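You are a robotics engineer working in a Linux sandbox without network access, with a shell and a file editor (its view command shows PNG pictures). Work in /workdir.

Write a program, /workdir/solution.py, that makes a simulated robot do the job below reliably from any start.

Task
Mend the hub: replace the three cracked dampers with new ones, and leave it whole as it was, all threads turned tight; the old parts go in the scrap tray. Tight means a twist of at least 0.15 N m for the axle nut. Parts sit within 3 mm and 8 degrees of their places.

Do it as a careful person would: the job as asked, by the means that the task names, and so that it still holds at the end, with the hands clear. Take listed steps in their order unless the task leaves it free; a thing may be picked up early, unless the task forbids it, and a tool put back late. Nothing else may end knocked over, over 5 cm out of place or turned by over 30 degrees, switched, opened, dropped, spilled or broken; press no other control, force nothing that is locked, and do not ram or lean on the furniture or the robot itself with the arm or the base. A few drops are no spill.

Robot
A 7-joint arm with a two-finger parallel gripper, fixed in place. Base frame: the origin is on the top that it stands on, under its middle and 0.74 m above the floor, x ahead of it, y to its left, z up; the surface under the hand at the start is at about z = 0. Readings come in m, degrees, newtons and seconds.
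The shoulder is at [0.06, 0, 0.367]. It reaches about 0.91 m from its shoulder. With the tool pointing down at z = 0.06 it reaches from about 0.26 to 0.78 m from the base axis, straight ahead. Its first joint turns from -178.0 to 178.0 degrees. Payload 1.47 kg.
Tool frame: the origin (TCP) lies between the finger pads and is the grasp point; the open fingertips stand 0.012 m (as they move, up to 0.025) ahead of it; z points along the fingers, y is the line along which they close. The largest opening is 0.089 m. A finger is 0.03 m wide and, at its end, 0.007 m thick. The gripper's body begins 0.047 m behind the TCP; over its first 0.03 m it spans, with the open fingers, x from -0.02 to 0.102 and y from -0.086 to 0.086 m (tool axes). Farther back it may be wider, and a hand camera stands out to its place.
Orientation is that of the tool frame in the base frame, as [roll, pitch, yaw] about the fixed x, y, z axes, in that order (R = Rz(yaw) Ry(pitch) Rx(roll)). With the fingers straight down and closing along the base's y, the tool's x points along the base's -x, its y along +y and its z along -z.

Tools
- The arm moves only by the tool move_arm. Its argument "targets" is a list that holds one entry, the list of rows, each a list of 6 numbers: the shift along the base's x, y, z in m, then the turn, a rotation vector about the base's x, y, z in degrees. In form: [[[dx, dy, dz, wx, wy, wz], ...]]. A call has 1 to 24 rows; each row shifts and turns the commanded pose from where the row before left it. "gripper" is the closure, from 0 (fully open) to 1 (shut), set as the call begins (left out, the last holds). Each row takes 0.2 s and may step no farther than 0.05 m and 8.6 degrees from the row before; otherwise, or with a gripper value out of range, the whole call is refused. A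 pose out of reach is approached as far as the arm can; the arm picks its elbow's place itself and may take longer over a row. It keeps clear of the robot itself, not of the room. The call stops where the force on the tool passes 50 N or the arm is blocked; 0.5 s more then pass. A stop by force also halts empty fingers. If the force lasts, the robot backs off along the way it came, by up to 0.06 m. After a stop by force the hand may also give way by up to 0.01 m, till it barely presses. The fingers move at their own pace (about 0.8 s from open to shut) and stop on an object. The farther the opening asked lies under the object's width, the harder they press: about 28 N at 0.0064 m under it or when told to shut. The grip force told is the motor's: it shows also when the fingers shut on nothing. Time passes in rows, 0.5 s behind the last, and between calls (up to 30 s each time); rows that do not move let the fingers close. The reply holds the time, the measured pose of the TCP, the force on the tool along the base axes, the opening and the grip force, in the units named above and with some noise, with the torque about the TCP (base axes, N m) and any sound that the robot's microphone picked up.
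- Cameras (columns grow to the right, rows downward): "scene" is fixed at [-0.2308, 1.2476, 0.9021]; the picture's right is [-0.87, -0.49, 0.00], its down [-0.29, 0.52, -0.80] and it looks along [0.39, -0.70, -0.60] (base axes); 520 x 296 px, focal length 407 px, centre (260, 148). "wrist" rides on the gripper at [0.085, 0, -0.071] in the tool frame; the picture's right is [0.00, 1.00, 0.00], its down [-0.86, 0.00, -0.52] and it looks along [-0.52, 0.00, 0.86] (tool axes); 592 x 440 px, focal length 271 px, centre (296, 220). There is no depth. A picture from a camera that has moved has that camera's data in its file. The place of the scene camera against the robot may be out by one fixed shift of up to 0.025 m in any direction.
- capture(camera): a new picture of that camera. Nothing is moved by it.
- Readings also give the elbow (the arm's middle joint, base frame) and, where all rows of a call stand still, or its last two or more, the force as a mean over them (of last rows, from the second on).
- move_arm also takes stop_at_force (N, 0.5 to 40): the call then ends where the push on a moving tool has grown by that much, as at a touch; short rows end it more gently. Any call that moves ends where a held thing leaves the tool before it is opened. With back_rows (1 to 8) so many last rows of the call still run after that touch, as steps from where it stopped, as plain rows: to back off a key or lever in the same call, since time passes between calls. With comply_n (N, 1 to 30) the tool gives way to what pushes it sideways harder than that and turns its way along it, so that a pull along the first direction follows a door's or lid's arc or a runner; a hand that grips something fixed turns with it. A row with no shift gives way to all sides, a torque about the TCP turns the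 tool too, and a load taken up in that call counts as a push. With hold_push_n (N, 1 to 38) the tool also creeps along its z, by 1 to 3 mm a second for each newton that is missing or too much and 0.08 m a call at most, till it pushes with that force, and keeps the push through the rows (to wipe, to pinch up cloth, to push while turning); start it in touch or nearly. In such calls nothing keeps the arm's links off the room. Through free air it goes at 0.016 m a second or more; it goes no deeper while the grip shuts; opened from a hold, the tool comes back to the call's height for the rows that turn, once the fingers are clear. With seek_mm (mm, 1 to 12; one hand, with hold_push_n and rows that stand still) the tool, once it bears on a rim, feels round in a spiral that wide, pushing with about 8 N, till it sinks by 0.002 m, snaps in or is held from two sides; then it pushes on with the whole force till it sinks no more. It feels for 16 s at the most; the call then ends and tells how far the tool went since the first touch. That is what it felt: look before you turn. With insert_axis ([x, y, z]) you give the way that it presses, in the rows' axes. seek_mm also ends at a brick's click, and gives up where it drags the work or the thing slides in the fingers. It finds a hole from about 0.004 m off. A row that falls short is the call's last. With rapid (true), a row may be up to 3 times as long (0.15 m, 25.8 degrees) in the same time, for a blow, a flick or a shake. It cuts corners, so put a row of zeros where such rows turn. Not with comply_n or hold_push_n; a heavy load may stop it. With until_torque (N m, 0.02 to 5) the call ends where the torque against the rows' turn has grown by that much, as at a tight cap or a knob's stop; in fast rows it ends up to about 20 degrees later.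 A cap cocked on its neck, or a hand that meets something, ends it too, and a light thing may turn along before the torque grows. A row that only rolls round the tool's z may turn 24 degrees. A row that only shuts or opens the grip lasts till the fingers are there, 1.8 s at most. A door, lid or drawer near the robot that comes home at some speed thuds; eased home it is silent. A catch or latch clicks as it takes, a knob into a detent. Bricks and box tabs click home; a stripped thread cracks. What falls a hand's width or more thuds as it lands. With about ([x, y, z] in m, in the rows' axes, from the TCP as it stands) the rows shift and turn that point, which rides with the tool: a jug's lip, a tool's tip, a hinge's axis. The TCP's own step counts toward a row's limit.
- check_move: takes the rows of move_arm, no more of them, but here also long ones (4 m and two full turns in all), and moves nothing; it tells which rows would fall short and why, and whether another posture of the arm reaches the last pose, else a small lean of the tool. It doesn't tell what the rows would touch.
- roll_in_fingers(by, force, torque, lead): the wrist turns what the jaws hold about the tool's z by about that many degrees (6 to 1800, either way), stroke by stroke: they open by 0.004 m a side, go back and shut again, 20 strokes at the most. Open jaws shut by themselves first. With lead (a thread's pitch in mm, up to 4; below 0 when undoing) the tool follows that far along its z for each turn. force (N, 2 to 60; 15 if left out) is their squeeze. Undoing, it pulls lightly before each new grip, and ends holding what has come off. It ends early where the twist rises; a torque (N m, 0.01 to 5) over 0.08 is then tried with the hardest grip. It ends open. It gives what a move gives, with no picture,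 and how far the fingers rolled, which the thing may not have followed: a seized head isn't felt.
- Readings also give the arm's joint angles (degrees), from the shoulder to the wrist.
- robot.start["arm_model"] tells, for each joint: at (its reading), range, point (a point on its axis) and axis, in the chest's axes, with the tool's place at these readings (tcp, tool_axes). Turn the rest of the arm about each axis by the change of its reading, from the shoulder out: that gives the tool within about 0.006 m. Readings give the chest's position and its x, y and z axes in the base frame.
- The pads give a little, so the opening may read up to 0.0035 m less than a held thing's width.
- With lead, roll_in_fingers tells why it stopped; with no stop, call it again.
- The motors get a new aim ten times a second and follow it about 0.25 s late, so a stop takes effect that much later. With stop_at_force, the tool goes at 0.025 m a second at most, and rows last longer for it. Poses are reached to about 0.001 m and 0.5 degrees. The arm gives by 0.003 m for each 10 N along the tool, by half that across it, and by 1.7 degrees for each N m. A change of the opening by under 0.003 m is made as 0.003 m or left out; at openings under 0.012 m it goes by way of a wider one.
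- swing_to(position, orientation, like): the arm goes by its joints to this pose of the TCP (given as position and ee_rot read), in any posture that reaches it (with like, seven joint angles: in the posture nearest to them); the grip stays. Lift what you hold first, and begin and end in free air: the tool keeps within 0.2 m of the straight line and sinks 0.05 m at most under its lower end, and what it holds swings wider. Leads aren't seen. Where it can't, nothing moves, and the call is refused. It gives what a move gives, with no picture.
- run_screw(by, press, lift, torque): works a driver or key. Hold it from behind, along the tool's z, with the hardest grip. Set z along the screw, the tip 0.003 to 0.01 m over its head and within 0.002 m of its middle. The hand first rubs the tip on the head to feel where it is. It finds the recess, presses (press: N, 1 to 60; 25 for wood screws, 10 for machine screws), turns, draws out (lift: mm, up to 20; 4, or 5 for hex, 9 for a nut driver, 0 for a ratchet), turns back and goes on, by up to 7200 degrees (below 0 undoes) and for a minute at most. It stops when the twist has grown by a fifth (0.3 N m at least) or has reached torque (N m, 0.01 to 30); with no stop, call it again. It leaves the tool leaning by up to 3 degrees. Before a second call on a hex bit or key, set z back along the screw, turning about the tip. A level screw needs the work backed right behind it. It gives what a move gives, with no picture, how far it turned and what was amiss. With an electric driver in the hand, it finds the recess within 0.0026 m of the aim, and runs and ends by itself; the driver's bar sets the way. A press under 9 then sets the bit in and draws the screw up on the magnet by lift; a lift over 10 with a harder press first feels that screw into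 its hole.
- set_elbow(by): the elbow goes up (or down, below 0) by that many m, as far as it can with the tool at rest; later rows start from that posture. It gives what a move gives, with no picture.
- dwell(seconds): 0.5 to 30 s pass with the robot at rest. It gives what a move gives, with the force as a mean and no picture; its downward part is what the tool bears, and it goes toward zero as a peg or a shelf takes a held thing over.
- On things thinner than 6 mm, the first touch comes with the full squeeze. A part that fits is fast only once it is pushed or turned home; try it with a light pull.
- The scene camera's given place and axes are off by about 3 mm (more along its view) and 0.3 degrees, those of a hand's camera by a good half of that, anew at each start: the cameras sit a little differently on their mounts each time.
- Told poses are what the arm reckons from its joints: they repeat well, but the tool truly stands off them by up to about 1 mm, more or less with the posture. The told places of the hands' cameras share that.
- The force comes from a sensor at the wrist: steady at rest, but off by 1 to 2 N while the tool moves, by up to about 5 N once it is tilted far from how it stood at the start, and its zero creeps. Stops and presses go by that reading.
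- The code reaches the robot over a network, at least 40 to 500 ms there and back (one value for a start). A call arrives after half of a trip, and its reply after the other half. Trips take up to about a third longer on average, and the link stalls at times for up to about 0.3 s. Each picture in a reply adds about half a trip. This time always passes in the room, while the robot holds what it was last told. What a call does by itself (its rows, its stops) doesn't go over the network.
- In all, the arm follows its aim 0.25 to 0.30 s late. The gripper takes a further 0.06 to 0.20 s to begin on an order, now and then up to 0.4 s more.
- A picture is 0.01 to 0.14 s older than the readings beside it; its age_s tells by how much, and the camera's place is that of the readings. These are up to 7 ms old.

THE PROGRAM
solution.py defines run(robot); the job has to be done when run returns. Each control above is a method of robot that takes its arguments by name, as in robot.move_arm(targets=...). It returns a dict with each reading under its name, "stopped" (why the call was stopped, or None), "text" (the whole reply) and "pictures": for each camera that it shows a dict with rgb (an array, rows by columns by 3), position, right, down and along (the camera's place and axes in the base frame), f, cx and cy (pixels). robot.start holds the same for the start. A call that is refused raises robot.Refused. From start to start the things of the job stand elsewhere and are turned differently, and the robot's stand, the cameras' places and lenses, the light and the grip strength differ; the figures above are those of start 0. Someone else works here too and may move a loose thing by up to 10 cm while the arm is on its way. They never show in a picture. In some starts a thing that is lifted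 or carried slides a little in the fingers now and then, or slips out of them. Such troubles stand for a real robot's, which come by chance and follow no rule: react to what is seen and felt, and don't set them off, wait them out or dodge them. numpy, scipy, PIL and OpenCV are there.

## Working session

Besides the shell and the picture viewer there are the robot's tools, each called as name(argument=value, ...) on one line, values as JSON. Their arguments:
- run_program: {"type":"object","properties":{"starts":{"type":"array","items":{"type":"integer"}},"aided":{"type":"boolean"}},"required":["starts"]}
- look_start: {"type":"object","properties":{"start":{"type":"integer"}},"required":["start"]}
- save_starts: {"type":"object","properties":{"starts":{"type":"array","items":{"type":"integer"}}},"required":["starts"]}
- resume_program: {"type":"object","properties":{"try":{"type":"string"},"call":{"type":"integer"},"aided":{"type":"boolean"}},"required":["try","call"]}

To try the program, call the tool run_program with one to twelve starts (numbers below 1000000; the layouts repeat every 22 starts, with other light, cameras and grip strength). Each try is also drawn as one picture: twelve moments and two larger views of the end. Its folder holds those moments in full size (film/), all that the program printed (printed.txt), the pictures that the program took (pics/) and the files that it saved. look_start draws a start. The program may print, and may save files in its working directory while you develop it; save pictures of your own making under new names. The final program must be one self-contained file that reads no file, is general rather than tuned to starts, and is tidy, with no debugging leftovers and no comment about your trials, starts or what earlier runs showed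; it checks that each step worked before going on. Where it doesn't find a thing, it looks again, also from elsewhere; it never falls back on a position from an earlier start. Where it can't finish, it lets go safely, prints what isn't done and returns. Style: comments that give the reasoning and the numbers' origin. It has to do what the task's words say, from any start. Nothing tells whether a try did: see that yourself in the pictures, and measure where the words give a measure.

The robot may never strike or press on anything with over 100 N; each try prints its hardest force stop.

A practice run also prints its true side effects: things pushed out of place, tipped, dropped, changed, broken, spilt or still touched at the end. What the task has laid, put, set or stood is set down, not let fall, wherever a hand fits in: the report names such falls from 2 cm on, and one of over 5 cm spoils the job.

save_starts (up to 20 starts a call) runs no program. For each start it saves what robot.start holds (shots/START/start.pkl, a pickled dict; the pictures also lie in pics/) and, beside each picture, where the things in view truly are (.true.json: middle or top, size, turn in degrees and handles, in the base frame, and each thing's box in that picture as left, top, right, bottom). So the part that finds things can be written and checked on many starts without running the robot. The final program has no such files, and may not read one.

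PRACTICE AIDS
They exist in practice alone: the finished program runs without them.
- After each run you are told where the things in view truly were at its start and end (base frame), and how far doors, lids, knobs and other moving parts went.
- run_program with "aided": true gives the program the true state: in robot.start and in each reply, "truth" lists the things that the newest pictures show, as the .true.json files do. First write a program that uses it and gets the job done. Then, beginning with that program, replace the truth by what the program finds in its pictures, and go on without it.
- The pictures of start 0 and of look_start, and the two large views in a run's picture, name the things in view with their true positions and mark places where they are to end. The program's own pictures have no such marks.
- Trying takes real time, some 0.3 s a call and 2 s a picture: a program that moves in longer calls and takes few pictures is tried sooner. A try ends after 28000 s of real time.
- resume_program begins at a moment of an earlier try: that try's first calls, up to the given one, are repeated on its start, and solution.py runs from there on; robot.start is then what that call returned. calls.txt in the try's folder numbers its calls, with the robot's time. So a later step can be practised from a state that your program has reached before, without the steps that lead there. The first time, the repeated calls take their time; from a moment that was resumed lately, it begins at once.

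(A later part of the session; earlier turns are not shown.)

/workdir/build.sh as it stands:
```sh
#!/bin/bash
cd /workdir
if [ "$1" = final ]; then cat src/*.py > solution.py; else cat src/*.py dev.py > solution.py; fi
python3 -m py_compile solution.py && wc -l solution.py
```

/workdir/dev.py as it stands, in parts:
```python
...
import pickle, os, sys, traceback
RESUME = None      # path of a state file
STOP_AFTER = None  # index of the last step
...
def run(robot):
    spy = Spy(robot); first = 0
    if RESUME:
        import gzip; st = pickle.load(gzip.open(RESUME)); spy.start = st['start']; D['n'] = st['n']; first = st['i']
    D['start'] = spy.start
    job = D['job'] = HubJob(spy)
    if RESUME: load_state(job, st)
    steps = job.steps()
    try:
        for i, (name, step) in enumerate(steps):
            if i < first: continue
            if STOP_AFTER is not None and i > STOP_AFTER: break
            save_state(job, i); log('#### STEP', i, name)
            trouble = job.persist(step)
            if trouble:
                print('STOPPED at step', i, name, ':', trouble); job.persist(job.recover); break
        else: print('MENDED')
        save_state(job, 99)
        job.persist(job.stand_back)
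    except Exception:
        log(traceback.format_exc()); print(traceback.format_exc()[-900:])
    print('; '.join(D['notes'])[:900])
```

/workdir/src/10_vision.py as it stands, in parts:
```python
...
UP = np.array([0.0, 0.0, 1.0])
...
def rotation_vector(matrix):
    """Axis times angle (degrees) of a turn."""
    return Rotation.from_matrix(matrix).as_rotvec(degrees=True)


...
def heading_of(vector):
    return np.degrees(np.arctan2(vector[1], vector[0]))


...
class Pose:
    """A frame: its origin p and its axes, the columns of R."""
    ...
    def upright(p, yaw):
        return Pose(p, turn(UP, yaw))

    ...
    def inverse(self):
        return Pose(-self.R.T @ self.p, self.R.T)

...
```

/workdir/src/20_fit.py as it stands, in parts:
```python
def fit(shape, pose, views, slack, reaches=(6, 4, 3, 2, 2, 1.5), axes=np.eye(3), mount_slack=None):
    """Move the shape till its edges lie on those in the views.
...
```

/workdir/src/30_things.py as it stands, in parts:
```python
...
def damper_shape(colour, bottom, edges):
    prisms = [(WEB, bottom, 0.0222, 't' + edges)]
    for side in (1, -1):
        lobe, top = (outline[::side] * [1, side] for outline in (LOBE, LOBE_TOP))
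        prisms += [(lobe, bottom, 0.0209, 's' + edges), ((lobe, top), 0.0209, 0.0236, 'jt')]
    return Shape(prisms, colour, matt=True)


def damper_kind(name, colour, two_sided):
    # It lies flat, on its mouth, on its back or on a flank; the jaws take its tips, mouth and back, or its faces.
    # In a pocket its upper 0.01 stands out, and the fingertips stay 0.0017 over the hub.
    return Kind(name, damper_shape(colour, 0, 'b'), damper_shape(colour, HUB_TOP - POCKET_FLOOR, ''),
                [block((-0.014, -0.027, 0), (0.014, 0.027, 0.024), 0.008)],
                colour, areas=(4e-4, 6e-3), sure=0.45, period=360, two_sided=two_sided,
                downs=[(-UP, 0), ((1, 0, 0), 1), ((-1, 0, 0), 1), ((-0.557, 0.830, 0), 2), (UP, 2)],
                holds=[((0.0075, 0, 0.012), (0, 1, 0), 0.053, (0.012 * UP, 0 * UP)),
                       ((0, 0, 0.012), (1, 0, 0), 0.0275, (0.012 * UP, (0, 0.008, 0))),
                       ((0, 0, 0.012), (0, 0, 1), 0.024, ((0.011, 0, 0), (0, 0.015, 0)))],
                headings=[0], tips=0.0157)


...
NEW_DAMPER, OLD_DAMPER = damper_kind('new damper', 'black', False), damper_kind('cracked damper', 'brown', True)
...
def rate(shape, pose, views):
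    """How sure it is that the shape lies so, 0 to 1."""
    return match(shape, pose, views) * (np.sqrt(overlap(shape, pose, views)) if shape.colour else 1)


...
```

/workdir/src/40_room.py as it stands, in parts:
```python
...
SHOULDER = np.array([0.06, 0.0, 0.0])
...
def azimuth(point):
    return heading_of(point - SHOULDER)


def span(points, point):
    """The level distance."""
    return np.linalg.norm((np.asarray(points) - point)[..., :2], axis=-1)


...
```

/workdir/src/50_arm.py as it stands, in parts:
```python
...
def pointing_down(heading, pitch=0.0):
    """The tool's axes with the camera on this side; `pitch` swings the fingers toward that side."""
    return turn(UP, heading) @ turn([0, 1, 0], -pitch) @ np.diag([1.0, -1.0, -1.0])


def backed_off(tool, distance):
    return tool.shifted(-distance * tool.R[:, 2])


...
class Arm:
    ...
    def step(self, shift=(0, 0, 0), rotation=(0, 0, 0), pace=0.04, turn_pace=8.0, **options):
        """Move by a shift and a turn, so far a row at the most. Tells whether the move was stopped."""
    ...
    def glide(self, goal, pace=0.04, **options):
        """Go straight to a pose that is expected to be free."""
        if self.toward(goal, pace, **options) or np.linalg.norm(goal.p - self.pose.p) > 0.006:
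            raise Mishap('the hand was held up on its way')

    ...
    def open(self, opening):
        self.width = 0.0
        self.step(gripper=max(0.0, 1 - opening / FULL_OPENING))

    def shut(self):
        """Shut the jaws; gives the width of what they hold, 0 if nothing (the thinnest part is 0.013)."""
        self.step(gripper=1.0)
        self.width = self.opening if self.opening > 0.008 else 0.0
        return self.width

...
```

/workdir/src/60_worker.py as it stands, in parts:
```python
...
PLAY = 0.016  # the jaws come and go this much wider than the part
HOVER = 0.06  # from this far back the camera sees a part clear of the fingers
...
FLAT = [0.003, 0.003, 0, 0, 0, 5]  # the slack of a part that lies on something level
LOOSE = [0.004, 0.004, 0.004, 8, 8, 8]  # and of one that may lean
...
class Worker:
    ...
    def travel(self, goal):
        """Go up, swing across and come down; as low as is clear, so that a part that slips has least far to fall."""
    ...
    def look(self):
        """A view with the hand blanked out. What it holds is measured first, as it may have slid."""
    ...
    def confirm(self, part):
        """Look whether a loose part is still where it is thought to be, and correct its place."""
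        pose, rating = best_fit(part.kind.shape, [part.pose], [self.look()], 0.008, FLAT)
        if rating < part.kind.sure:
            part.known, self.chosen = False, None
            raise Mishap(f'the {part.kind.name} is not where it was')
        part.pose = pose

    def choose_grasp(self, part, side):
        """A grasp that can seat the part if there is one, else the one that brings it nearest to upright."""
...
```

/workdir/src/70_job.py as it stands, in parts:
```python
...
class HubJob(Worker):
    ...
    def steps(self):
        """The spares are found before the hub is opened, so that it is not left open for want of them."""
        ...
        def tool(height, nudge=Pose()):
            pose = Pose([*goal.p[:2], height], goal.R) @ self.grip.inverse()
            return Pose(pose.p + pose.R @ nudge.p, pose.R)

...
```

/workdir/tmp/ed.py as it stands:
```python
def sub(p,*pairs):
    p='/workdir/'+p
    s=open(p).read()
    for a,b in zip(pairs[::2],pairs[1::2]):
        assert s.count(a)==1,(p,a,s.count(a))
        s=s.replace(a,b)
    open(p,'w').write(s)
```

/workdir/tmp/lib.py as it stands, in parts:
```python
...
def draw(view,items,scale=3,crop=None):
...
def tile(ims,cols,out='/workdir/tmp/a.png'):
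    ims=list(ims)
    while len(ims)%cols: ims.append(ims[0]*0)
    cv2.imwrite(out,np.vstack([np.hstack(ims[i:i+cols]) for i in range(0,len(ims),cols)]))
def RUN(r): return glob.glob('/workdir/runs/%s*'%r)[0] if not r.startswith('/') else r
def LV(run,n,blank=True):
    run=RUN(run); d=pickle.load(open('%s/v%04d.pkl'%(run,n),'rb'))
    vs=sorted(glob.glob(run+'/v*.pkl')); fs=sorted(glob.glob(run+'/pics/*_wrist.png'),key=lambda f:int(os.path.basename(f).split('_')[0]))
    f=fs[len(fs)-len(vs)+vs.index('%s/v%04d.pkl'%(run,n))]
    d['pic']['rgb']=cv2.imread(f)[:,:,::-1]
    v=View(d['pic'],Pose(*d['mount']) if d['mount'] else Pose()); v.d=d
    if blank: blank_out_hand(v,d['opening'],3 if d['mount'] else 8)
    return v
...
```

```bash
cd /workdir; awk '/seat 0.06/{f=1} f' runs/017_start2/log.txt | cut -c1-190 | head -110
```

```text
 365.3  215    seat 0.06 0.049
 365.3  215      travel
 367.8  216        . move_arm d=1x [ 0.  0. 23.] [0. 0. 0.] -> [626.3 280.  104. ] e [-0.7 -0.1 -1. ] F [-0.1, 0.2, -0.3] Mz -0.02 w 0.0521 ff 27.1 
 371.9  217        . swing_to dq=0 q=[22, 16, 1, 122, 0, 42, -55] -> [517.4 194.2 183. ] e [-0.3  0.2 -0.7] F [-0.2, 0.0, -0.3] Mz -0.02 w 0.0521 ff 27.7 
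 373.9  218        . move_arm d=3x [  0.   0. -70.] [-0. -0.  0.] -> [517.4 193.8 114.7] e [-0.3 -0.2  1. ] F [-0.3, -0.1, -0.4] Mz -0.02 w 0.0521 ff 27.7 
 373.9  219      capture
 373.9  219      measure_grip
 373.9  219          best_fit (515.8 185.2 75.3 | y77.5 t0.5) rating 0.84
 373.9  219        = (-9.01 -0.06 38.87 | [ 0.2 -0.8  0.2]) rate 0.83 TRUTH d=[-0.1 -1.6 -0.5] yaw 77.0 tilt 1
 373.9  219      can_seat
 373.9  219        = True
 376.8  220      . move_arm stop_at_force=8.0 d=3x [-0.   0.  -9.7] [ 0.4 -0.1  0.1] -> [517.9 194.  103.7] e [ 0.2 -0.  -0.3] F [-0.2, 0.0, -0.2] Mz -0.02 w 0.0521 ff 27.8 
 378.6  221      . move_arm stop_at_force=4.0 d=13x [  0.   0. -25.] [-0.  0.  0.] -> [518.3 194.2  97.6] e [0.6 0.2 0. ] F [-0.2, -0.2, 0.4] Mz -0.01 w 0.0521 ff 27.4 stopped in row 6: TOUC
 378.6  221      held_bottom
 378.6  221        = 58.6
 379.7  222      . move_arm stop_at_force=8.0 d=2x [-0.2 -1.1  6.4] [-0.  0.  0.] -> [517.5 193.  104.2] e [0.1 0.1 0.2] F [-0.4, 0.1, -0.5] Mz -0.02 w 0.0521 ff 27.8 
 381.6  223      . move_arm stop_at_force=4.0 d=13x [  0.   0. -25.] [-0. -0. -0.] -> [517.8 193.   96.4] e [0.4 0.1 0. ] F [-0.3, 0.0, 0.2] Mz -0.02 w 0.0521 ff 28.1 stopped in row 6: TOUCH
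 381.6  223      held_bottom
 381.6  223        = 57.4
 382.7  224      . move_arm stop_at_force=8.0 d=2x [0.5 2.1 7.6] [-0. -0. -0.] -> [518.4 195.4 104.1] e [0.5 0.3 0.1] F [-0.3, 0.1, -0.3] Mz -0.02 w 0.0521 ff 27.7 
 384.4  225      . move_arm stop_at_force=4.0 d=13x [  0.   0. -25.] [-0. -0. -0.] -> [518.1 195.2  98.2] e [0.2 0.1 0. ] F [-0.4, 0.1, 0.2] Mz -0.02 w 0.0521 ff 27.7 stopped in row 5: TOUCH
 384.4  225      held_bottom
 384.4  225        = 59.2
 385.5  226      . move_arm stop_at_force=8.0 d=2x [-1.3 -0.8  5.8] [-0. -0. -0.] -> [516.5 194.4 103.8] e [-0.1  0.2 -0.2] F [-0.2, 0.1, -0.4] Mz -0.02 w 0.0521 ff 27.7 
 387.4  227      . move_arm stop_at_force=4.0 d=13x [  0.   0. -25.] [-0. -0. -0.] -> [516.8 194.   97.3] e [ 0.2 -0.2  0. ] F [-0.1, -0.4, -0.2] Mz -0.01 w 0.0521 ff 28.1 stopped in row 6: 
 387.4  227      held_bottom
 387.4  227        = 58.3
 388.4  228      . move_arm stop_at_force=8.0 d=2x [ 2.2 -0.5  6.7] [-0. -0. -0.] -> [519.4 194.1 104.4] e [0.7 0.3 0.4] F [-0.1, 0.1, -0.3] Mz -0.02 w 0.0521 ff 27.6 
 390.2  229      . move_arm stop_at_force=4.0 d=13x [  0.   0. -25.] [-0. -0. -0.] -> [519.1 193.9  97.7] e [0.4 0.1 0. ] F [-0.5, -0.1, 0.2] Mz -0.02 w 0.0521 ff 27.8 stopped in row 5: TOUC
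 390.2  229      held_bottom
 390.2  229        = 58.7
 391.2  230      . move_arm stop_at_force=8.0 d=2x [-2.4 -0.6  6.3] [-0. -0. -0.] -> [516.  192.6 103.7] e [-0.4 -0.6 -0.3] F [-0.2, 0.1, -0.4] Mz -0.01 w 0.0521 ff 27.6 
 393.2  231      . move_arm stop_at_force=4.0 d=13x [  0.   0. -25.] [-0. -0. -0.] -> [516.9 193.4  96.8] e [0.5 0.2 0. ] F [0.0, -0.2, 0.2] Mz -0.02 w 0.0521 ff 28.0 stopped in row 6: TOUCH
 393.2  231      held_bottom
 393.2  231        = 57.8
 394.2  232      . move_arm stop_at_force=8.0 d=2x [ 2.2 -0.5  7.2] [-0. -0. -0.] -> [519.  192.5 103.6] e [ 0.5 -0.2 -0.4] F [-0.2, 0.0, -0.3] Mz -0.02 w 0.0521 ff 27.7 
 396.2  233      . move_arm stop_at_force=4.0 d=13x [  0.   0. -25.] [-0. -0. -0.] -> [518.8 192.3  96.4] e [ 0.3 -0.4  0. ] F [-0.2, -0.3, 0.4] Mz -0.03 w 0.0521 ff 27.8 stopped in row 7: T
 396.2  233      held_bottom
 396.2  233        = 57.4
 397.5  234      . move_arm stop_at_force=8.0 d=3x [-1.7  2.6  7.6] [-0. -0. -0.] -> [516.3 196.1 103.9] e [-0.5  0.8 -0.1] F [-0.2, 0.0, -0.4] Mz -0.02 w 0.0521 ff 27.5 
 399.2  235      . move_arm stop_at_force=4.0 d=13x [  0.   0. -25.] [-0. -0. -0.] -> [517.2 196.1  98.2] e [0.4 0.8 0. ] F [-0.2, 0.0, 0.3] Mz -0.02 w 0.0521 ff 27.7 stopped in row 5: TOUCH
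 399.2  235      held_bottom
 399.2  235        = 59.2
 400.2  236      . move_arm stop_at_force=8.0 d=2x [ 2.2 -0.5  5.8] [-0. -0. -0.] -> [519.3 194.9 103.5] e [ 0.3  0.1 -0.5] F [-0.1, 0.0, -0.4] Mz -0.02 w 0.0521 ff 28.2 
 401.9  237      . move_arm stop_at_force=4.0 d=13x [  0.   0. -25.] [-0. -0. -0.] -> [519.2 194.9  98.1] e [0.2 0.1 0. ] F [-0.6, -0.4, 0.4] Mz -0.03 w 0.0521 ff 27.8 stopped in row 5: TOUC
 401.9  237      held_bottom
 401.9  237        = 59.1
 403.0  238      . move_arm stop_at_force=8.0 d=2x [-1.8 -3.   5.9] [-0. -0. -0.] -> [516.5 191.9 104.3] e [-0.7  0.   0.3] F [0.1, 0.1, -0.4] Mz -0.03 w 0.0521 ff 27.5 
 406.2  239      . move_arm stop_at_force=4.0 d=13x [  0.   0. -25.] [-0. -0. -0.] -> [517.4 192.3  84.6] e [0.2 0.4 0. ] F [0.0, -0.1, 0.4] Mz -0.01 w 0.0521 ff 28.0 stopped in row 13: TOUC
 406.2  239      held_bottom
 406.2  239        = 45.6
 406.2  239      held_bottom
 406.2  239        = 45.6
 406.2  239      = above goal -0.4
 406.2  239    let_go
 407.5  240      . move_arm gripper=0.23 d=1x [0. 0. 0.] [0. 0. 0.] -> [517.3 192.3  84.5] e [ 0.1  0.4 -0.1] F [0.0, 0.09, 0.09] Mz -0.01 w 0.0676 ff 0.1 
 409.2  241      . move_arm d=5x [-0.4 -0.8 60. ] [-0.  0. -0.] -> [516.4 191.3 144.5] e [-0.4  0.2 -0.1] F [-0.2, 0.2, -0.3] Mz -0.02 w 0.0676 ff 0.1 
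 409.2  242    capture
 409.2  242    is_fitted new damper
 409.2  242        best_fit (515.9 185.8 45.7 | y77.4 t0.0) rating 0.84
 409.2  242      = True (516.0 185.7 46.0 | y77.6 t0.0) TRUTH d=[-0.1 -0.3 -0.2] yaw 77.0 tilt 0
 409.2  242  #### STEP 13 fit a new damper
 409.2  242  fit_part new damper
 409.2  242    take_for_seating new damper
 409.2  242      pinch new damper
 409.2  242        choose_grasp new damper 0
 409.2  242          = (7.5 0.0 38.0 | y0.0 t180.0) w 0.053
 409.2  242        travel
 413.3  243          . swing_to dq=1 q=[16, 55, -2, 70, 2, 54, 72] -> [704.7 179.1 106.6] e [-0.2  0.5 -0.4] F [-0.1, 0.4, 0.1] Mz -0.01 w 0.0676 ff 0.0 
 414.3  244        . move_arm gripper=0.22 d=1x [0. 0. 0.] [0. 0. 0.] -> [704.6 179.  106.6] e [-0.3  0.4 -0.4] F [-0.2, 0.1, 0.1] Mz -0.01 w 0.0676 ff 0.1 
 414.3  244        confirm new damper
 414.3  245          capture
 414.3  245            best_fit (700.7 185.5 9.0 | y-57.2 t0.0) rating 0.83
 414.3  245          =  (700.7 185.5 9.0 | y-57.2 t0.0) TRUTH d=[-0.3  1.5 -0.2] yaw -57.0 tilt 0
 417.0  246        . move_arm stop_at_force=4.0 d=6x [ -0.1   0.6 -25. ] [ 0.  -0.   0.2] -> [704.8 179.6  81.8] e [ 0.   0.4 -0.2] F [0.0, 0.2, 0.3] Mz -0.01 w 0.0676 ff 0.1 
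 419.5  247        . move_arm stop_at_force=4.0 d=9x [  0.  -0. -35.] [-0.  0.  0.] -> [705.  179.   46.7] e [ 0.2 -0.2 -0.3] F [-0.1, 0.1, 0.1] Mz -0.02 w 0.0676 ff 0.1 
 421.2  248        . move_arm gripper=1.0 d=1x [0. 0. 0.] [0. 0. 0.] -> [705.2 179.   47.2] e [ 0.4 -0.2  0.2] F [-0.57, -0.06, 1.37] Mz -0.01 w 0.0521 ff 28.1 
 421.2  248      lift new damper 0.044
 422.7  249        . move_arm d=3x [ 0.  0. 35.] [0. 0. 0.] -> [704.8 178.7  81.3] e [ 0.  -0.5 -0.7] F [-0.2, 0.0, -0.1] Mz -0.02 w 0.0521 ff 27.7 
 422.7  250        capture
 422.7  250        measure_grip
 422.7  250            best_fit (699.8 186.7 42.0 | y-57.1 t0.7) rating 0.87
 422.7  250          = (-8.98 0.00 38.73 | [ 0.2 -0.8 -0.3]) rate 0.85 TRUTH d=[-0.9  2.2 -0.6] yaw -57.0 tilt 0
 422.7  250      can_seat
 422.7  250        = True
 422.7  250    seat 0.06 0.049
 422.7  250      travel
 424.6  251        . move_arm d=1x [ 0.  0. 28.] [0. 0. 0.] -> [704.8 179.1 109.4] e [ 0.  -0.1 -0.6] F [-0.3, 0.2, 0.0] Mz -0.02 w 0.0521 ff 27.3 
 430.1  252        . swing_to dq=0 q=[-47, 14, 65, 136, -20, 41, -164] -> [465.  135.8 183.3] e [-0.1 -0.3 -0.5] F [0.0, 0.2, -0.3] Mz -0.02 w 0.0521 ff 27.5 
 431.4  253        . move_arm d=3x [  0.   0. -70.] [-0.  0. -0.] -> [465.4 136.1 113.9] e [ 0.3 -0.   0.1] F [-0.1, 0.0, -0.1] Mz -0.02 w 0.0521 ff 27.2 
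 431.4  254      capture
 431.4  254      measure_grip
 431.4  254          best_fit (473.6 139.0 75.4 | y-162.3 t2.9) rating 0.75
 431.4  254        = (-9.27 0.03 38.80 | [ 0.3 -1.5 -0.2]) rate 0.75 TRUTH d=[ 2.3  0.9 -1. ] yaw -163.0 tilt 1
 431.4  254      can_seat
 431.4  254        = True
 433.5  255      . move_arm stop_at_force=8.0 d=3x [ 0.2 -0.  -9.8] [-0.2  0.7  0. ] -> [465.1 136.2 104.1] e [-0.2  0.1  0.1] F [0.0, 0.0, -0.1] Mz -0.03 w 0.0521 ff 27.6 
 435.3  256      . move_arm stop_at_force=4.0 d=13x [  0.   0. -25.] [0. 0. 0.] -> [464.7 135.8  98. ] e [-0.6 -0.3  0. ] F [0.0, -0.3, 0.5] Mz -0.02 w 0.0521 ff 27.3 stopped in row 5: TOUCH
 435.3  256      held_bottom
 435.3  256        = 58.9
 436.4  257      . move_arm stop_at_force=8.0 d=2x [1.  0.3 6. ] [0. 0. 0.] -> [466.2 136.3 103.9] e [-0.2 -0.1 -0.1] F [0.0, 0.0, -0.2] Mz -0.02 w 0.0521 ff 27.6 
 439.4  258      . move_arm stop_at_force=4.0 d=13x [  0.   0. -25.] [0. 0. 0.] -> [466.4 136.7  84.2] e [0.  0.3 0. ] F [-0.3, 0.1, 0.1] Mz -0.01 w 0.0521 ff 28.2 stopped in row 12: TOUCH a
 439.4  258      held_bottom
 439.4  258        = 45.1
 439.4  258      held_bottom
 439.4  258        = 45.1
 439.4  258      = above goal -0.9
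 439.4  258    let_go
 440.7  259      . move_arm gripper=0.23 d=1x [0. 0. 0.] [0. 0. 0.] -> [466.4 136.7  84.2] e [0.  0.3 0. ] F [-0.06, 0.08, -0.02] Mz -0.01 w 0.0676 ff 0.0 
 442.2  260      . move_arm d=4x [ 1.6  0.2 60. ] [-0. -0.  0.] -> [468.3 137.  144.5] e [0.3 0.3 0.3] F [0.3, 0.0, 0.1] Mz -0.02 w 0.0676 ff 0.1 
```

```bash
cd /workdir; python3 - <<'E'
exec(open('/workdir/tmp/ed.py').read())
sub('dev.py',"RESUME = None ","EXTRA = None\nRESUME = None ","    steps = job.steps()\n    try:\n","    steps = job.steps()\n    try:\n        if EXTRA: EXTRA(job); return\n")
E
./build.sh; grep "STEP" runs/016_start0/log.txt; grep -c REFUSED runs/016_start0/log.txt
cat > devcfg.py <<'E'
RESUME='/workdir/runs/016_start0/state05.pk'
def EXTRA(job):
    part=min(job.spares,key=lambda p:span(p.middle,SHOULDER)); c=part.middle
    for h in (0.065,0.12):
        job.travel(Pose([c[0],c[1],h],pointing_down(azimuth(c)-160)))
        for k in range(9):
            if k: job.arm.step(rotation=40*UP,turn_pace=24)
            job.look()
E
```

```text
1732 solution.py
   0.0    0  #### STEP 0 find the things
  10.9    9  #### STEP 1 measure the hub
  25.1   17  #### STEP 2 find a new damper
  34.5   21  #### STEP 3 find a new damper
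  43.9   25  #### STEP 4 find a new damper
  53.2   29  #### STEP 5 take the axle nut off
 184.6  103  #### STEP 6 take the spacer off
 212.4  120  #### STEP 7 take the sprocket off
 241.6  138  #### STEP 8 find the pockets
 248.7  142  #### STEP 9 put a cracked damper in the tray
 277.3  159  #### STEP 10 put a cracked damper in the tray
 307.5  177  #### STEP 11 put a cracked damper in the tray
0
```

resume_program(try="016_start0", call=29, aided=true)

```text
start 0: the program ran to its end; ended at 98 s after 39 calls; force stops 0; side effects: none; picture: runs/018_start0/film.png
truly, at the start (base frame, m): rear hub middle [0.362, 0.386, 0.066], turned -66.0 degrees; rear sprocket middle [0.362, 0.386, 0.077], turned 24.0 degrees; new damper middle [0.288, 0.71, 0.021], turned 57.0 degrees; new damper middle [0.337, 0.62, 0.021], turned 149.0 degrees; new damper middle [0.244, 0.52, 0.021], turned 171.0 degrees; axle nut middle [0.362, 0.386, 0.12], turned -66.0 degrees; hub scrap top [0.289, 0.18, 0.004], turned -94.0 degrees; scrap tray middle [0.289, 0.18, 0.018], turned -94.0 degrees
truly, at the end (base frame, m): rear hub middle [0.362, 0.386, 0.066], turned -66.0 degrees; rear sprocket middle [0.362, 0.386, 0.077], turned 24.0 degrees; new damper middle [0.288, 0.71, 0.021], turned 57.0 degrees; new damper middle [0.337, 0.62, 0.021], turned 149.0 degrees; new damper middle [0.244, 0.52, 0.021], turned 171.0 degrees; hub scrap top [0.289, 0.18, 0.004], turned -94.0 degrees; parts board middle [0.29, 0.615, 0.005], turned -90.0 degrees; leaflet middle [0.575, 0.39, 0.133], turned -90.0 degrees; duster middle [0.259, 0.857, 0.019], its own corners [[0.184, 0.915, 0.029], [0.237, 0.862, 0.001], [0.217, 0.799, 0.001], [0.331, 0.931, 0.001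]], 28% lying open; scrap tray middle [0.289, 0.18, 0.018], turned -94.0 degrees
```

```bash
cd /workdir; cat > tmp/t3.py <<'E'
exec(open('/workdir/tmp/lib.py').read())
K=NEW_DAMPER
run=RUN('018'); ims=[]
for f in sorted(glob.glob(run+'/v*.pkl')):
    v=LV(run,int(f[-8:-4])); p0=Pose.upright([.244,.5193,.009],171)
    p=fit(K.shape,p0,[v],FLAT)[0]; q=p0.inverse()@p; e=p0.inverse()@v.camera.p
    p2=fit(K.shape,p0,[v],LOOSE)[0]; q2=p0.inverse()@p2
    print(f[-8:-4],'cam dir %4d'%heading_of(e),(q.p*1000).round(2),'%.1f'%q.yaw,'%.2f'%rate(K.shape,p,[v]),(q2.p*1000).round(1),rotation_vector(q2.R).round(1))
    v.rgb=(255*(v.rgb/255.)**0.6).astype(np.uint8)
    ims.append(draw(v,[(K.shape,p)],4,520))
tile(ims[:9],3)
E
python3 tmp/t3.py
```

```text
0032 cam dir   99 [-0.22 -0.44  0.  ] -0.3 0.91 [-0.3 -0.2  0.6] [-0.4 -0.1 -0.2]
0034 cam dir  139 [ 0.54 -0.48  0.  ] -0.3 0.83 [ 0.2 -0.1  0.8] [ 0.3 -0.2 -0.1]
0036 cam dir  179 [0.3  0.17 0.  ] -0.2 0.88 [-0.1  0.2  0.7] [ 0.1 -0.2 -0.2]
0038 cam dir -140 [0.46 0.72 0.  ] 0.1 0.82 [0.2 0.5 0.6] [ 0.2 -0.1  0. ]
0040 cam dir -100 [0.16 0.92 0.  ] 0.1 0.87 [0.1 0.7 0.7] [ 0.8 -0.2  0.1]
0042 cam dir  -60 [-0.37  0.9   0.  ] -0.1 0.91 [-0.3  0.8  0.4] [ 0.3  0.3 -0.1]
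0044 cam dir  -20 [-0.69  0.31  0.  ] -0.3 0.85 [-0.3  0.2  0.6] [ 0.  -0.  -0.1]
0046 cam dir   20 [-0.75 -0.13  0.  ] 0.3 0.83 [-0.3  0.1  0.8] [0.1 0.2 0.1]
0048 cam dir   59 [-0.12 -0.55  0.  ] 0.1 0.88 [-0.  -0.3  0.5] [-0.1  0.3 -0. ]
0052 cam dir   99 [-0.19 -0.21  0.  ] -0.1 0.94 [-0.2 -0.2 -0. ] [-0.  -0.1 -0.1]
0054 cam dir  139 [ 0.3  -0.04  0.  ] -0.2 0.86 [0.2 0.1 0.3] [ 0.1 -0.3 -0.1]
0056 cam dir  179 [0.52 0.5  0.  ] -0.1 0.89 [0.4 0.5 0.3] [ 0.3 -0.3 -0.1]
0058 cam dir -141 [0.34 0.69 0.  ] -0.0 0.85 [0.3 0.7 0.1] [ 0.4 -0.1  0.1]
0060 cam dir -101 [0.08 1.08 0.  ] -0.1 0.91 [0.  0.9 0.4] [-0.2  0.  -0.1]
0062 cam dir  -60 [-0.39  0.89  0.  ] -0.0 0.90 [-0.4  0.9  0.2] [ 0.3  0.3 -0. ]
0064 cam dir  -20 [-0.27  0.27  0.  ] -0.1 0.87 [-0.3  0.3 -0. ] [ 0.1  0.5 -0.1]
0066 cam dir   20 [-0.19  0.16  0.  ] 0.1 0.86 [-0.3  0.1 -0. ] [-0.3  0.4  0.2]
0068 cam dir   60 [-0.06 -0.07  0.  ] 0.1 0.83 [-0.   0.1 -0.1] [ 0.9 -0.2 -0.1]
```

View /workdir/tmp/a.png

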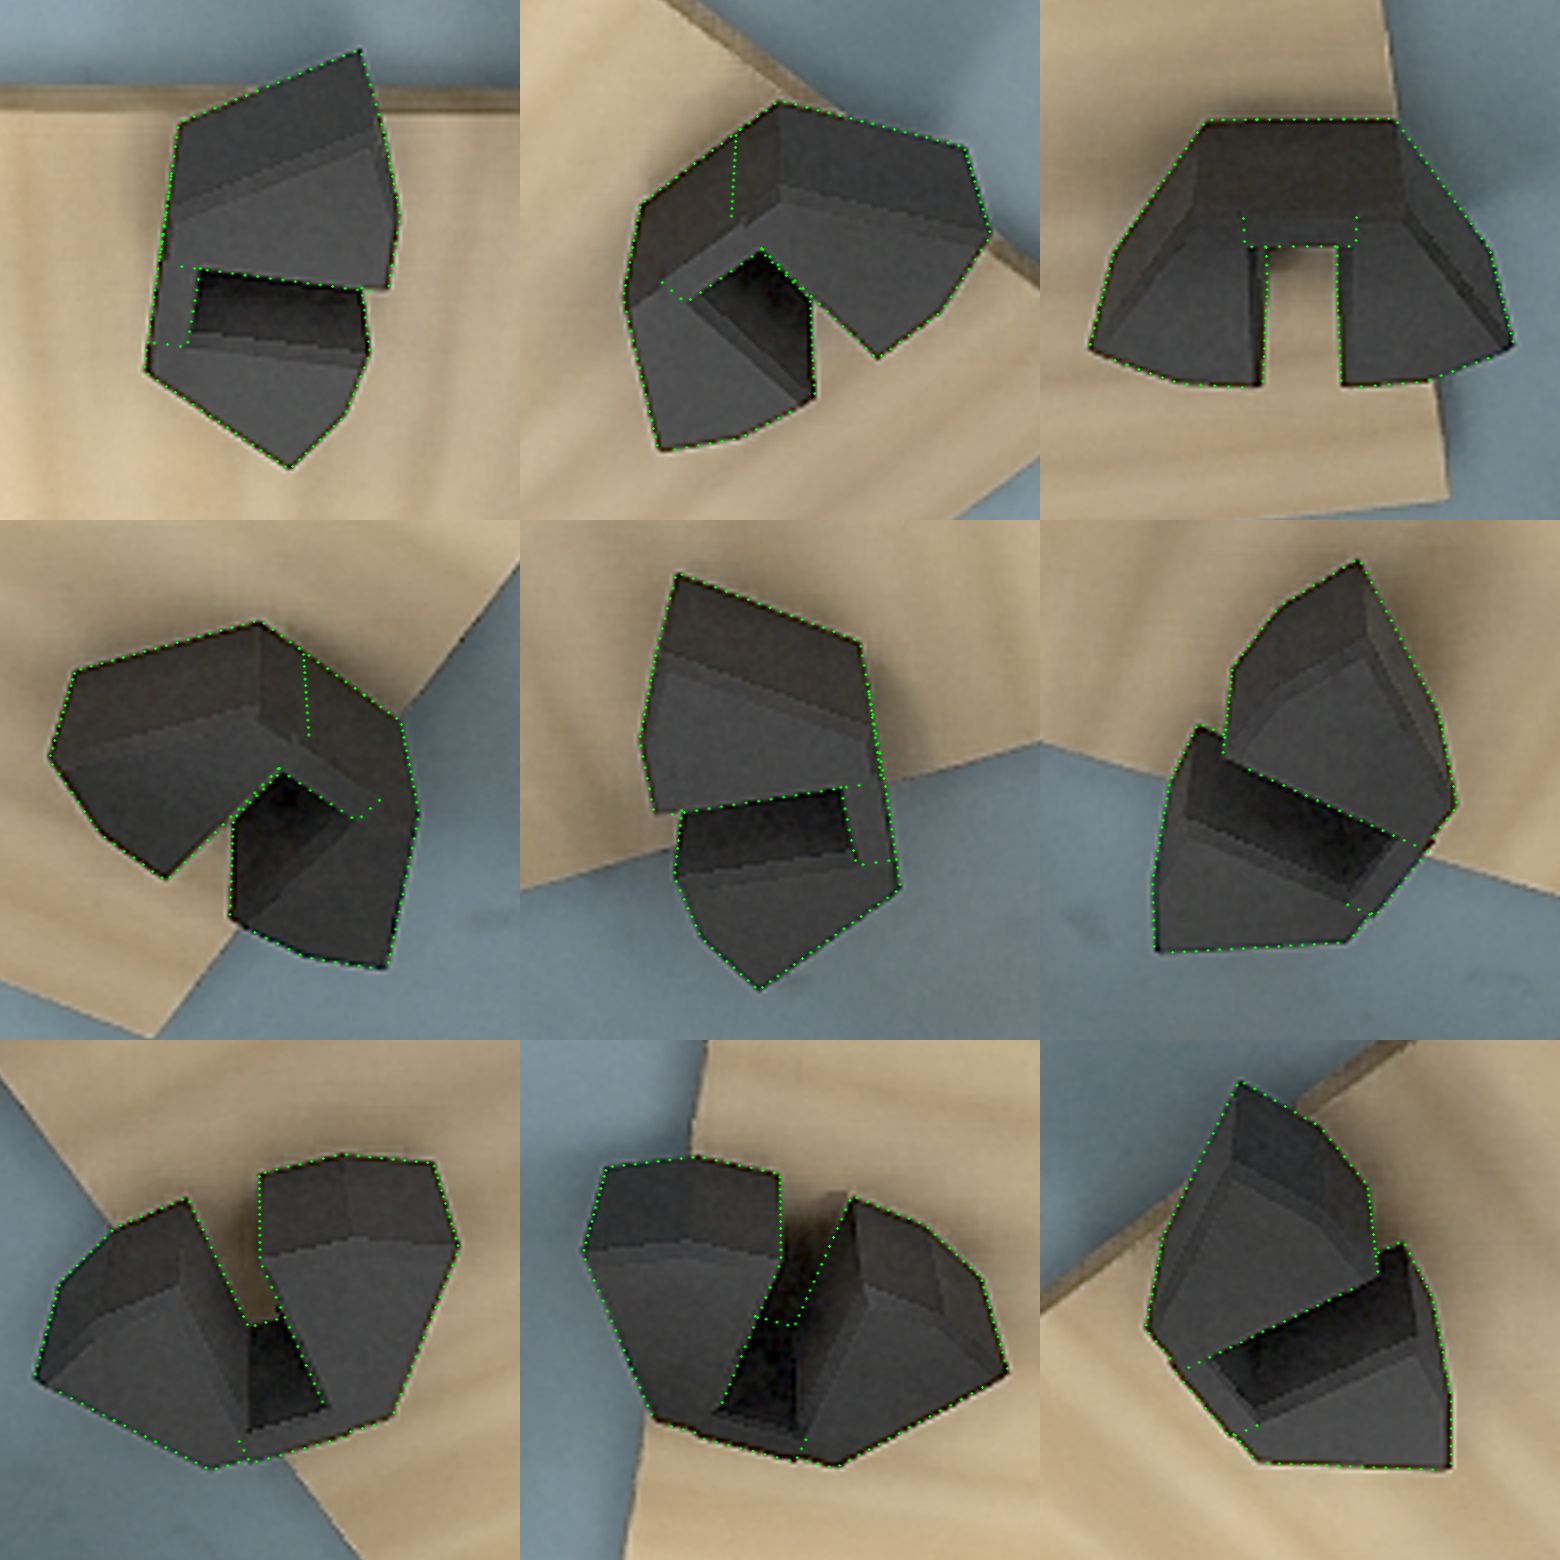

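```bash
cd /workdir; python3 - <<'E'
exec(open('/workdir/tmp/ed.py').read())
sub('src/30_things.py',"bottom, 0.0222,","bottom, 0.0226,","(lobe, bottom, 0.0209, 's' + edges), ((lobe, top), 0.0209, 0.0236, 'jt')","(lobe, bottom, 0.0213, 's' + edges), ((lobe, top), 0.0213, 0.024, 'jt')","damper_shape(colour, 0, 'b')","damper_shape(colour, 0.0004, 'b')")
E
./build.sh
cat > devcfg.py <<'E'
RESUME='/workdir/runs/016_start0/state05.pk'
def EXTRA(job):
    part=min(job.spares,key=lambda p:span(p.middle,SHOULDER))
    grasp,width=job.choose_grasp(part,0)
    job.travel(backed_off(part.pose@grasp,HOVER)); job.arm.open(width+PLAY); job.confirm(part)
    job.arm.glide(backed_off(part.pose@grasp,0.03)); job.look()
    job.arm.glide(part.pose@grasp,0.005); job.look(); job.arm.shut(); job.look()
    job.arm.step(0.002*UP); job.look(); job.arm.step(0.02*UP); job.look(); job.arm.step(-0.022*UP,pace=0.004); job.look()
    job.arm.open(0.069); job.look(); job.arm.step(0.06*UP); job.look()
E
```

```text
1732 solution.py
```

resume_program(try="016_start0", call=29, aided=true)

```text
start 0: the program ran to its end; ended at 74 s after 19 calls; force stops 0; side effects: none; picture: runs/019_start0/film.png
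truly, at the start (base frame, m): rear hub middle [0.362, 0.386, 0.066], turned -66.0 degrees; rear sprocket middle [0.362, 0.386, 0.077], turned 24.0 degrees; new damper middle [0.288, 0.71, 0.021], turned 57.0 degrees; new damper middle [0.337, 0.62, 0.021], turned 149.0 degrees; new damper middle [0.244, 0.52, 0.021], turned 171.0 degrees; axle nut middle [0.362, 0.386, 0.12], turned -66.0 degrees; hub scrap top [0.289, 0.18, 0.004], turned -94.0 degrees; scrap tray middle [0.289, 0.18, 0.018], turned -94.0 degrees
truly, at the end (base frame, m): rear hub middle [0.362, 0.386, 0.066], turned -66.0 degrees; rear sprocket middle [0.362, 0.386, 0.077], turned 24.0 degrees; new damper middle [0.288, 0.71, 0.021], turned 57.0 degrees; new damper middle [0.337, 0.62, 0.021], turned 149.0 degrees; new damper middle [0.244, 0.52, 0.021], turned 171.0 degrees; hub scrap top [0.289, 0.18, 0.004], turned -94.0 degrees; parts board middle [0.29, 0.615, 0.005], turned -90.0 degrees; duster middle [0.259, 0.857, 0.019], its own corners [[0.184, 0.915, 0.029], [0.237, 0.862, 0.001], [0.217, 0.799, 0.001], [0.331, 0.931, 0.001]], 28% lying open; leaflet middle [0.575, 0.39, 0.133], turned -90.0 degrees; scrap tray middle [0.289, 0.18, 0.018], turned -94.0 degrees
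```

```bash
cd /workdir; cat > tmp/t3.py <<'E'
exec(open('/workdir/tmp/lib.py').read())
K=NEW_DAMPER
run=RUN('019'); ims=[]
for i,f in enumerate(sorted(glob.glob(run+'/v*.pkl'))):
    v=LV(run,int(f[-8:-4])); p0=Pose.upright([.244,.5193,.009+{4:.002,5:.022}.get(i,0)],171)
    p=fit(K.shape,p0,[v],FLAT)[0]; q=p0.inverse()@p; e=p0.inverse()@v.camera.p
    p2=fit(K.shape,p0,[v],LOOSE)[0]; q2=p0.inverse()@p2
    print(f[-8:-4],'tool',((p0.inverse()@v.tool).p*1000).round(1),(q.p*1000).round(2),'%.1f'%q.yaw,'%.2f'%rate(K.shape,p,[v]),(q2.p*1000).round(1),rotation_vector(q2.R).round(1),((v.tool.inverse()@p2).p*1000).round(1))
    v.rgb=(255*(v.rgb/255.)**0.6).astype(np.uint8)
    ims.append(draw(v,[(K.shape,p)],3.5,520))
tile(ims[:9],3)
E
python3 tmp/t3.py
```

```text
0032 tool [ 6.9  0.4 97.7] [-0.8   0.07  0.  ] -0.1 0.86 [-1.1  0.  -0.3] [-0.3  0.4  0. ] [-7.9  0.8 98.1]
0034 tool [ 7.1  0.7 67.8] [-0.7  0.3  0. ] -0.0 0.88 [-0.7  0.3  0. ] [-0.   0.1  0. ] [-7.8  0.5 67.8]
0036 tool [ 6.6 -0.1 37.4] [-0.94  0.22  0.  ] -0.0 0.82 [-0.7  0.2  0.3] [-0.2 -0.1  0. ] [-7.2 -0.2 37.1]
0038 tool [ 6.6  0.3 38.2] [-1.17 -0.    0.  ] -0.5 0.68 [-2.3 -0.  -0.7] [-3.   3.3  1.8] [-8.8  0.5 38.9]
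0040 tool [ 6.7  0.2 37.6] [-0.45 -0.16  0.  ] 0.3 0.61 [-2.1  0.  -1.3] [-1.7  2.7  1. ] [-8.8  0.4 39. ]
0042 tool [ 6.7  0.2 38. ] [-0.82  0.28  0.  ] -0.3 0.75 [-2.1  0.3 -1.4] [ 0.1  0.4 -0.2] [-8.8  0.  39.4]
0044 tool [ 6.7  0.  38.2] [-1.02 -0.23  0.  ] -0.3 0.67 [-2.1 -0.2 -0.7] [-2.3  3.   1.2] [-8.8  0.4 38.9]
0046 tool [ 6.8  0.5 37.8] [-0.99  0.08  0.  ] -0.1 0.80 [-0.5  0.1  0.6] [-0.1  0.  -0. ] [-7.3  0.6 37.2]
0048 tool [ 6.6  0.2 98.2] [-0.8  -0.06  0.  ] -0.0 0.86 [-0.9 -0.1 -0.1] [-0.2  0.4  0. ] [-7.5  0.6 98.4]
```

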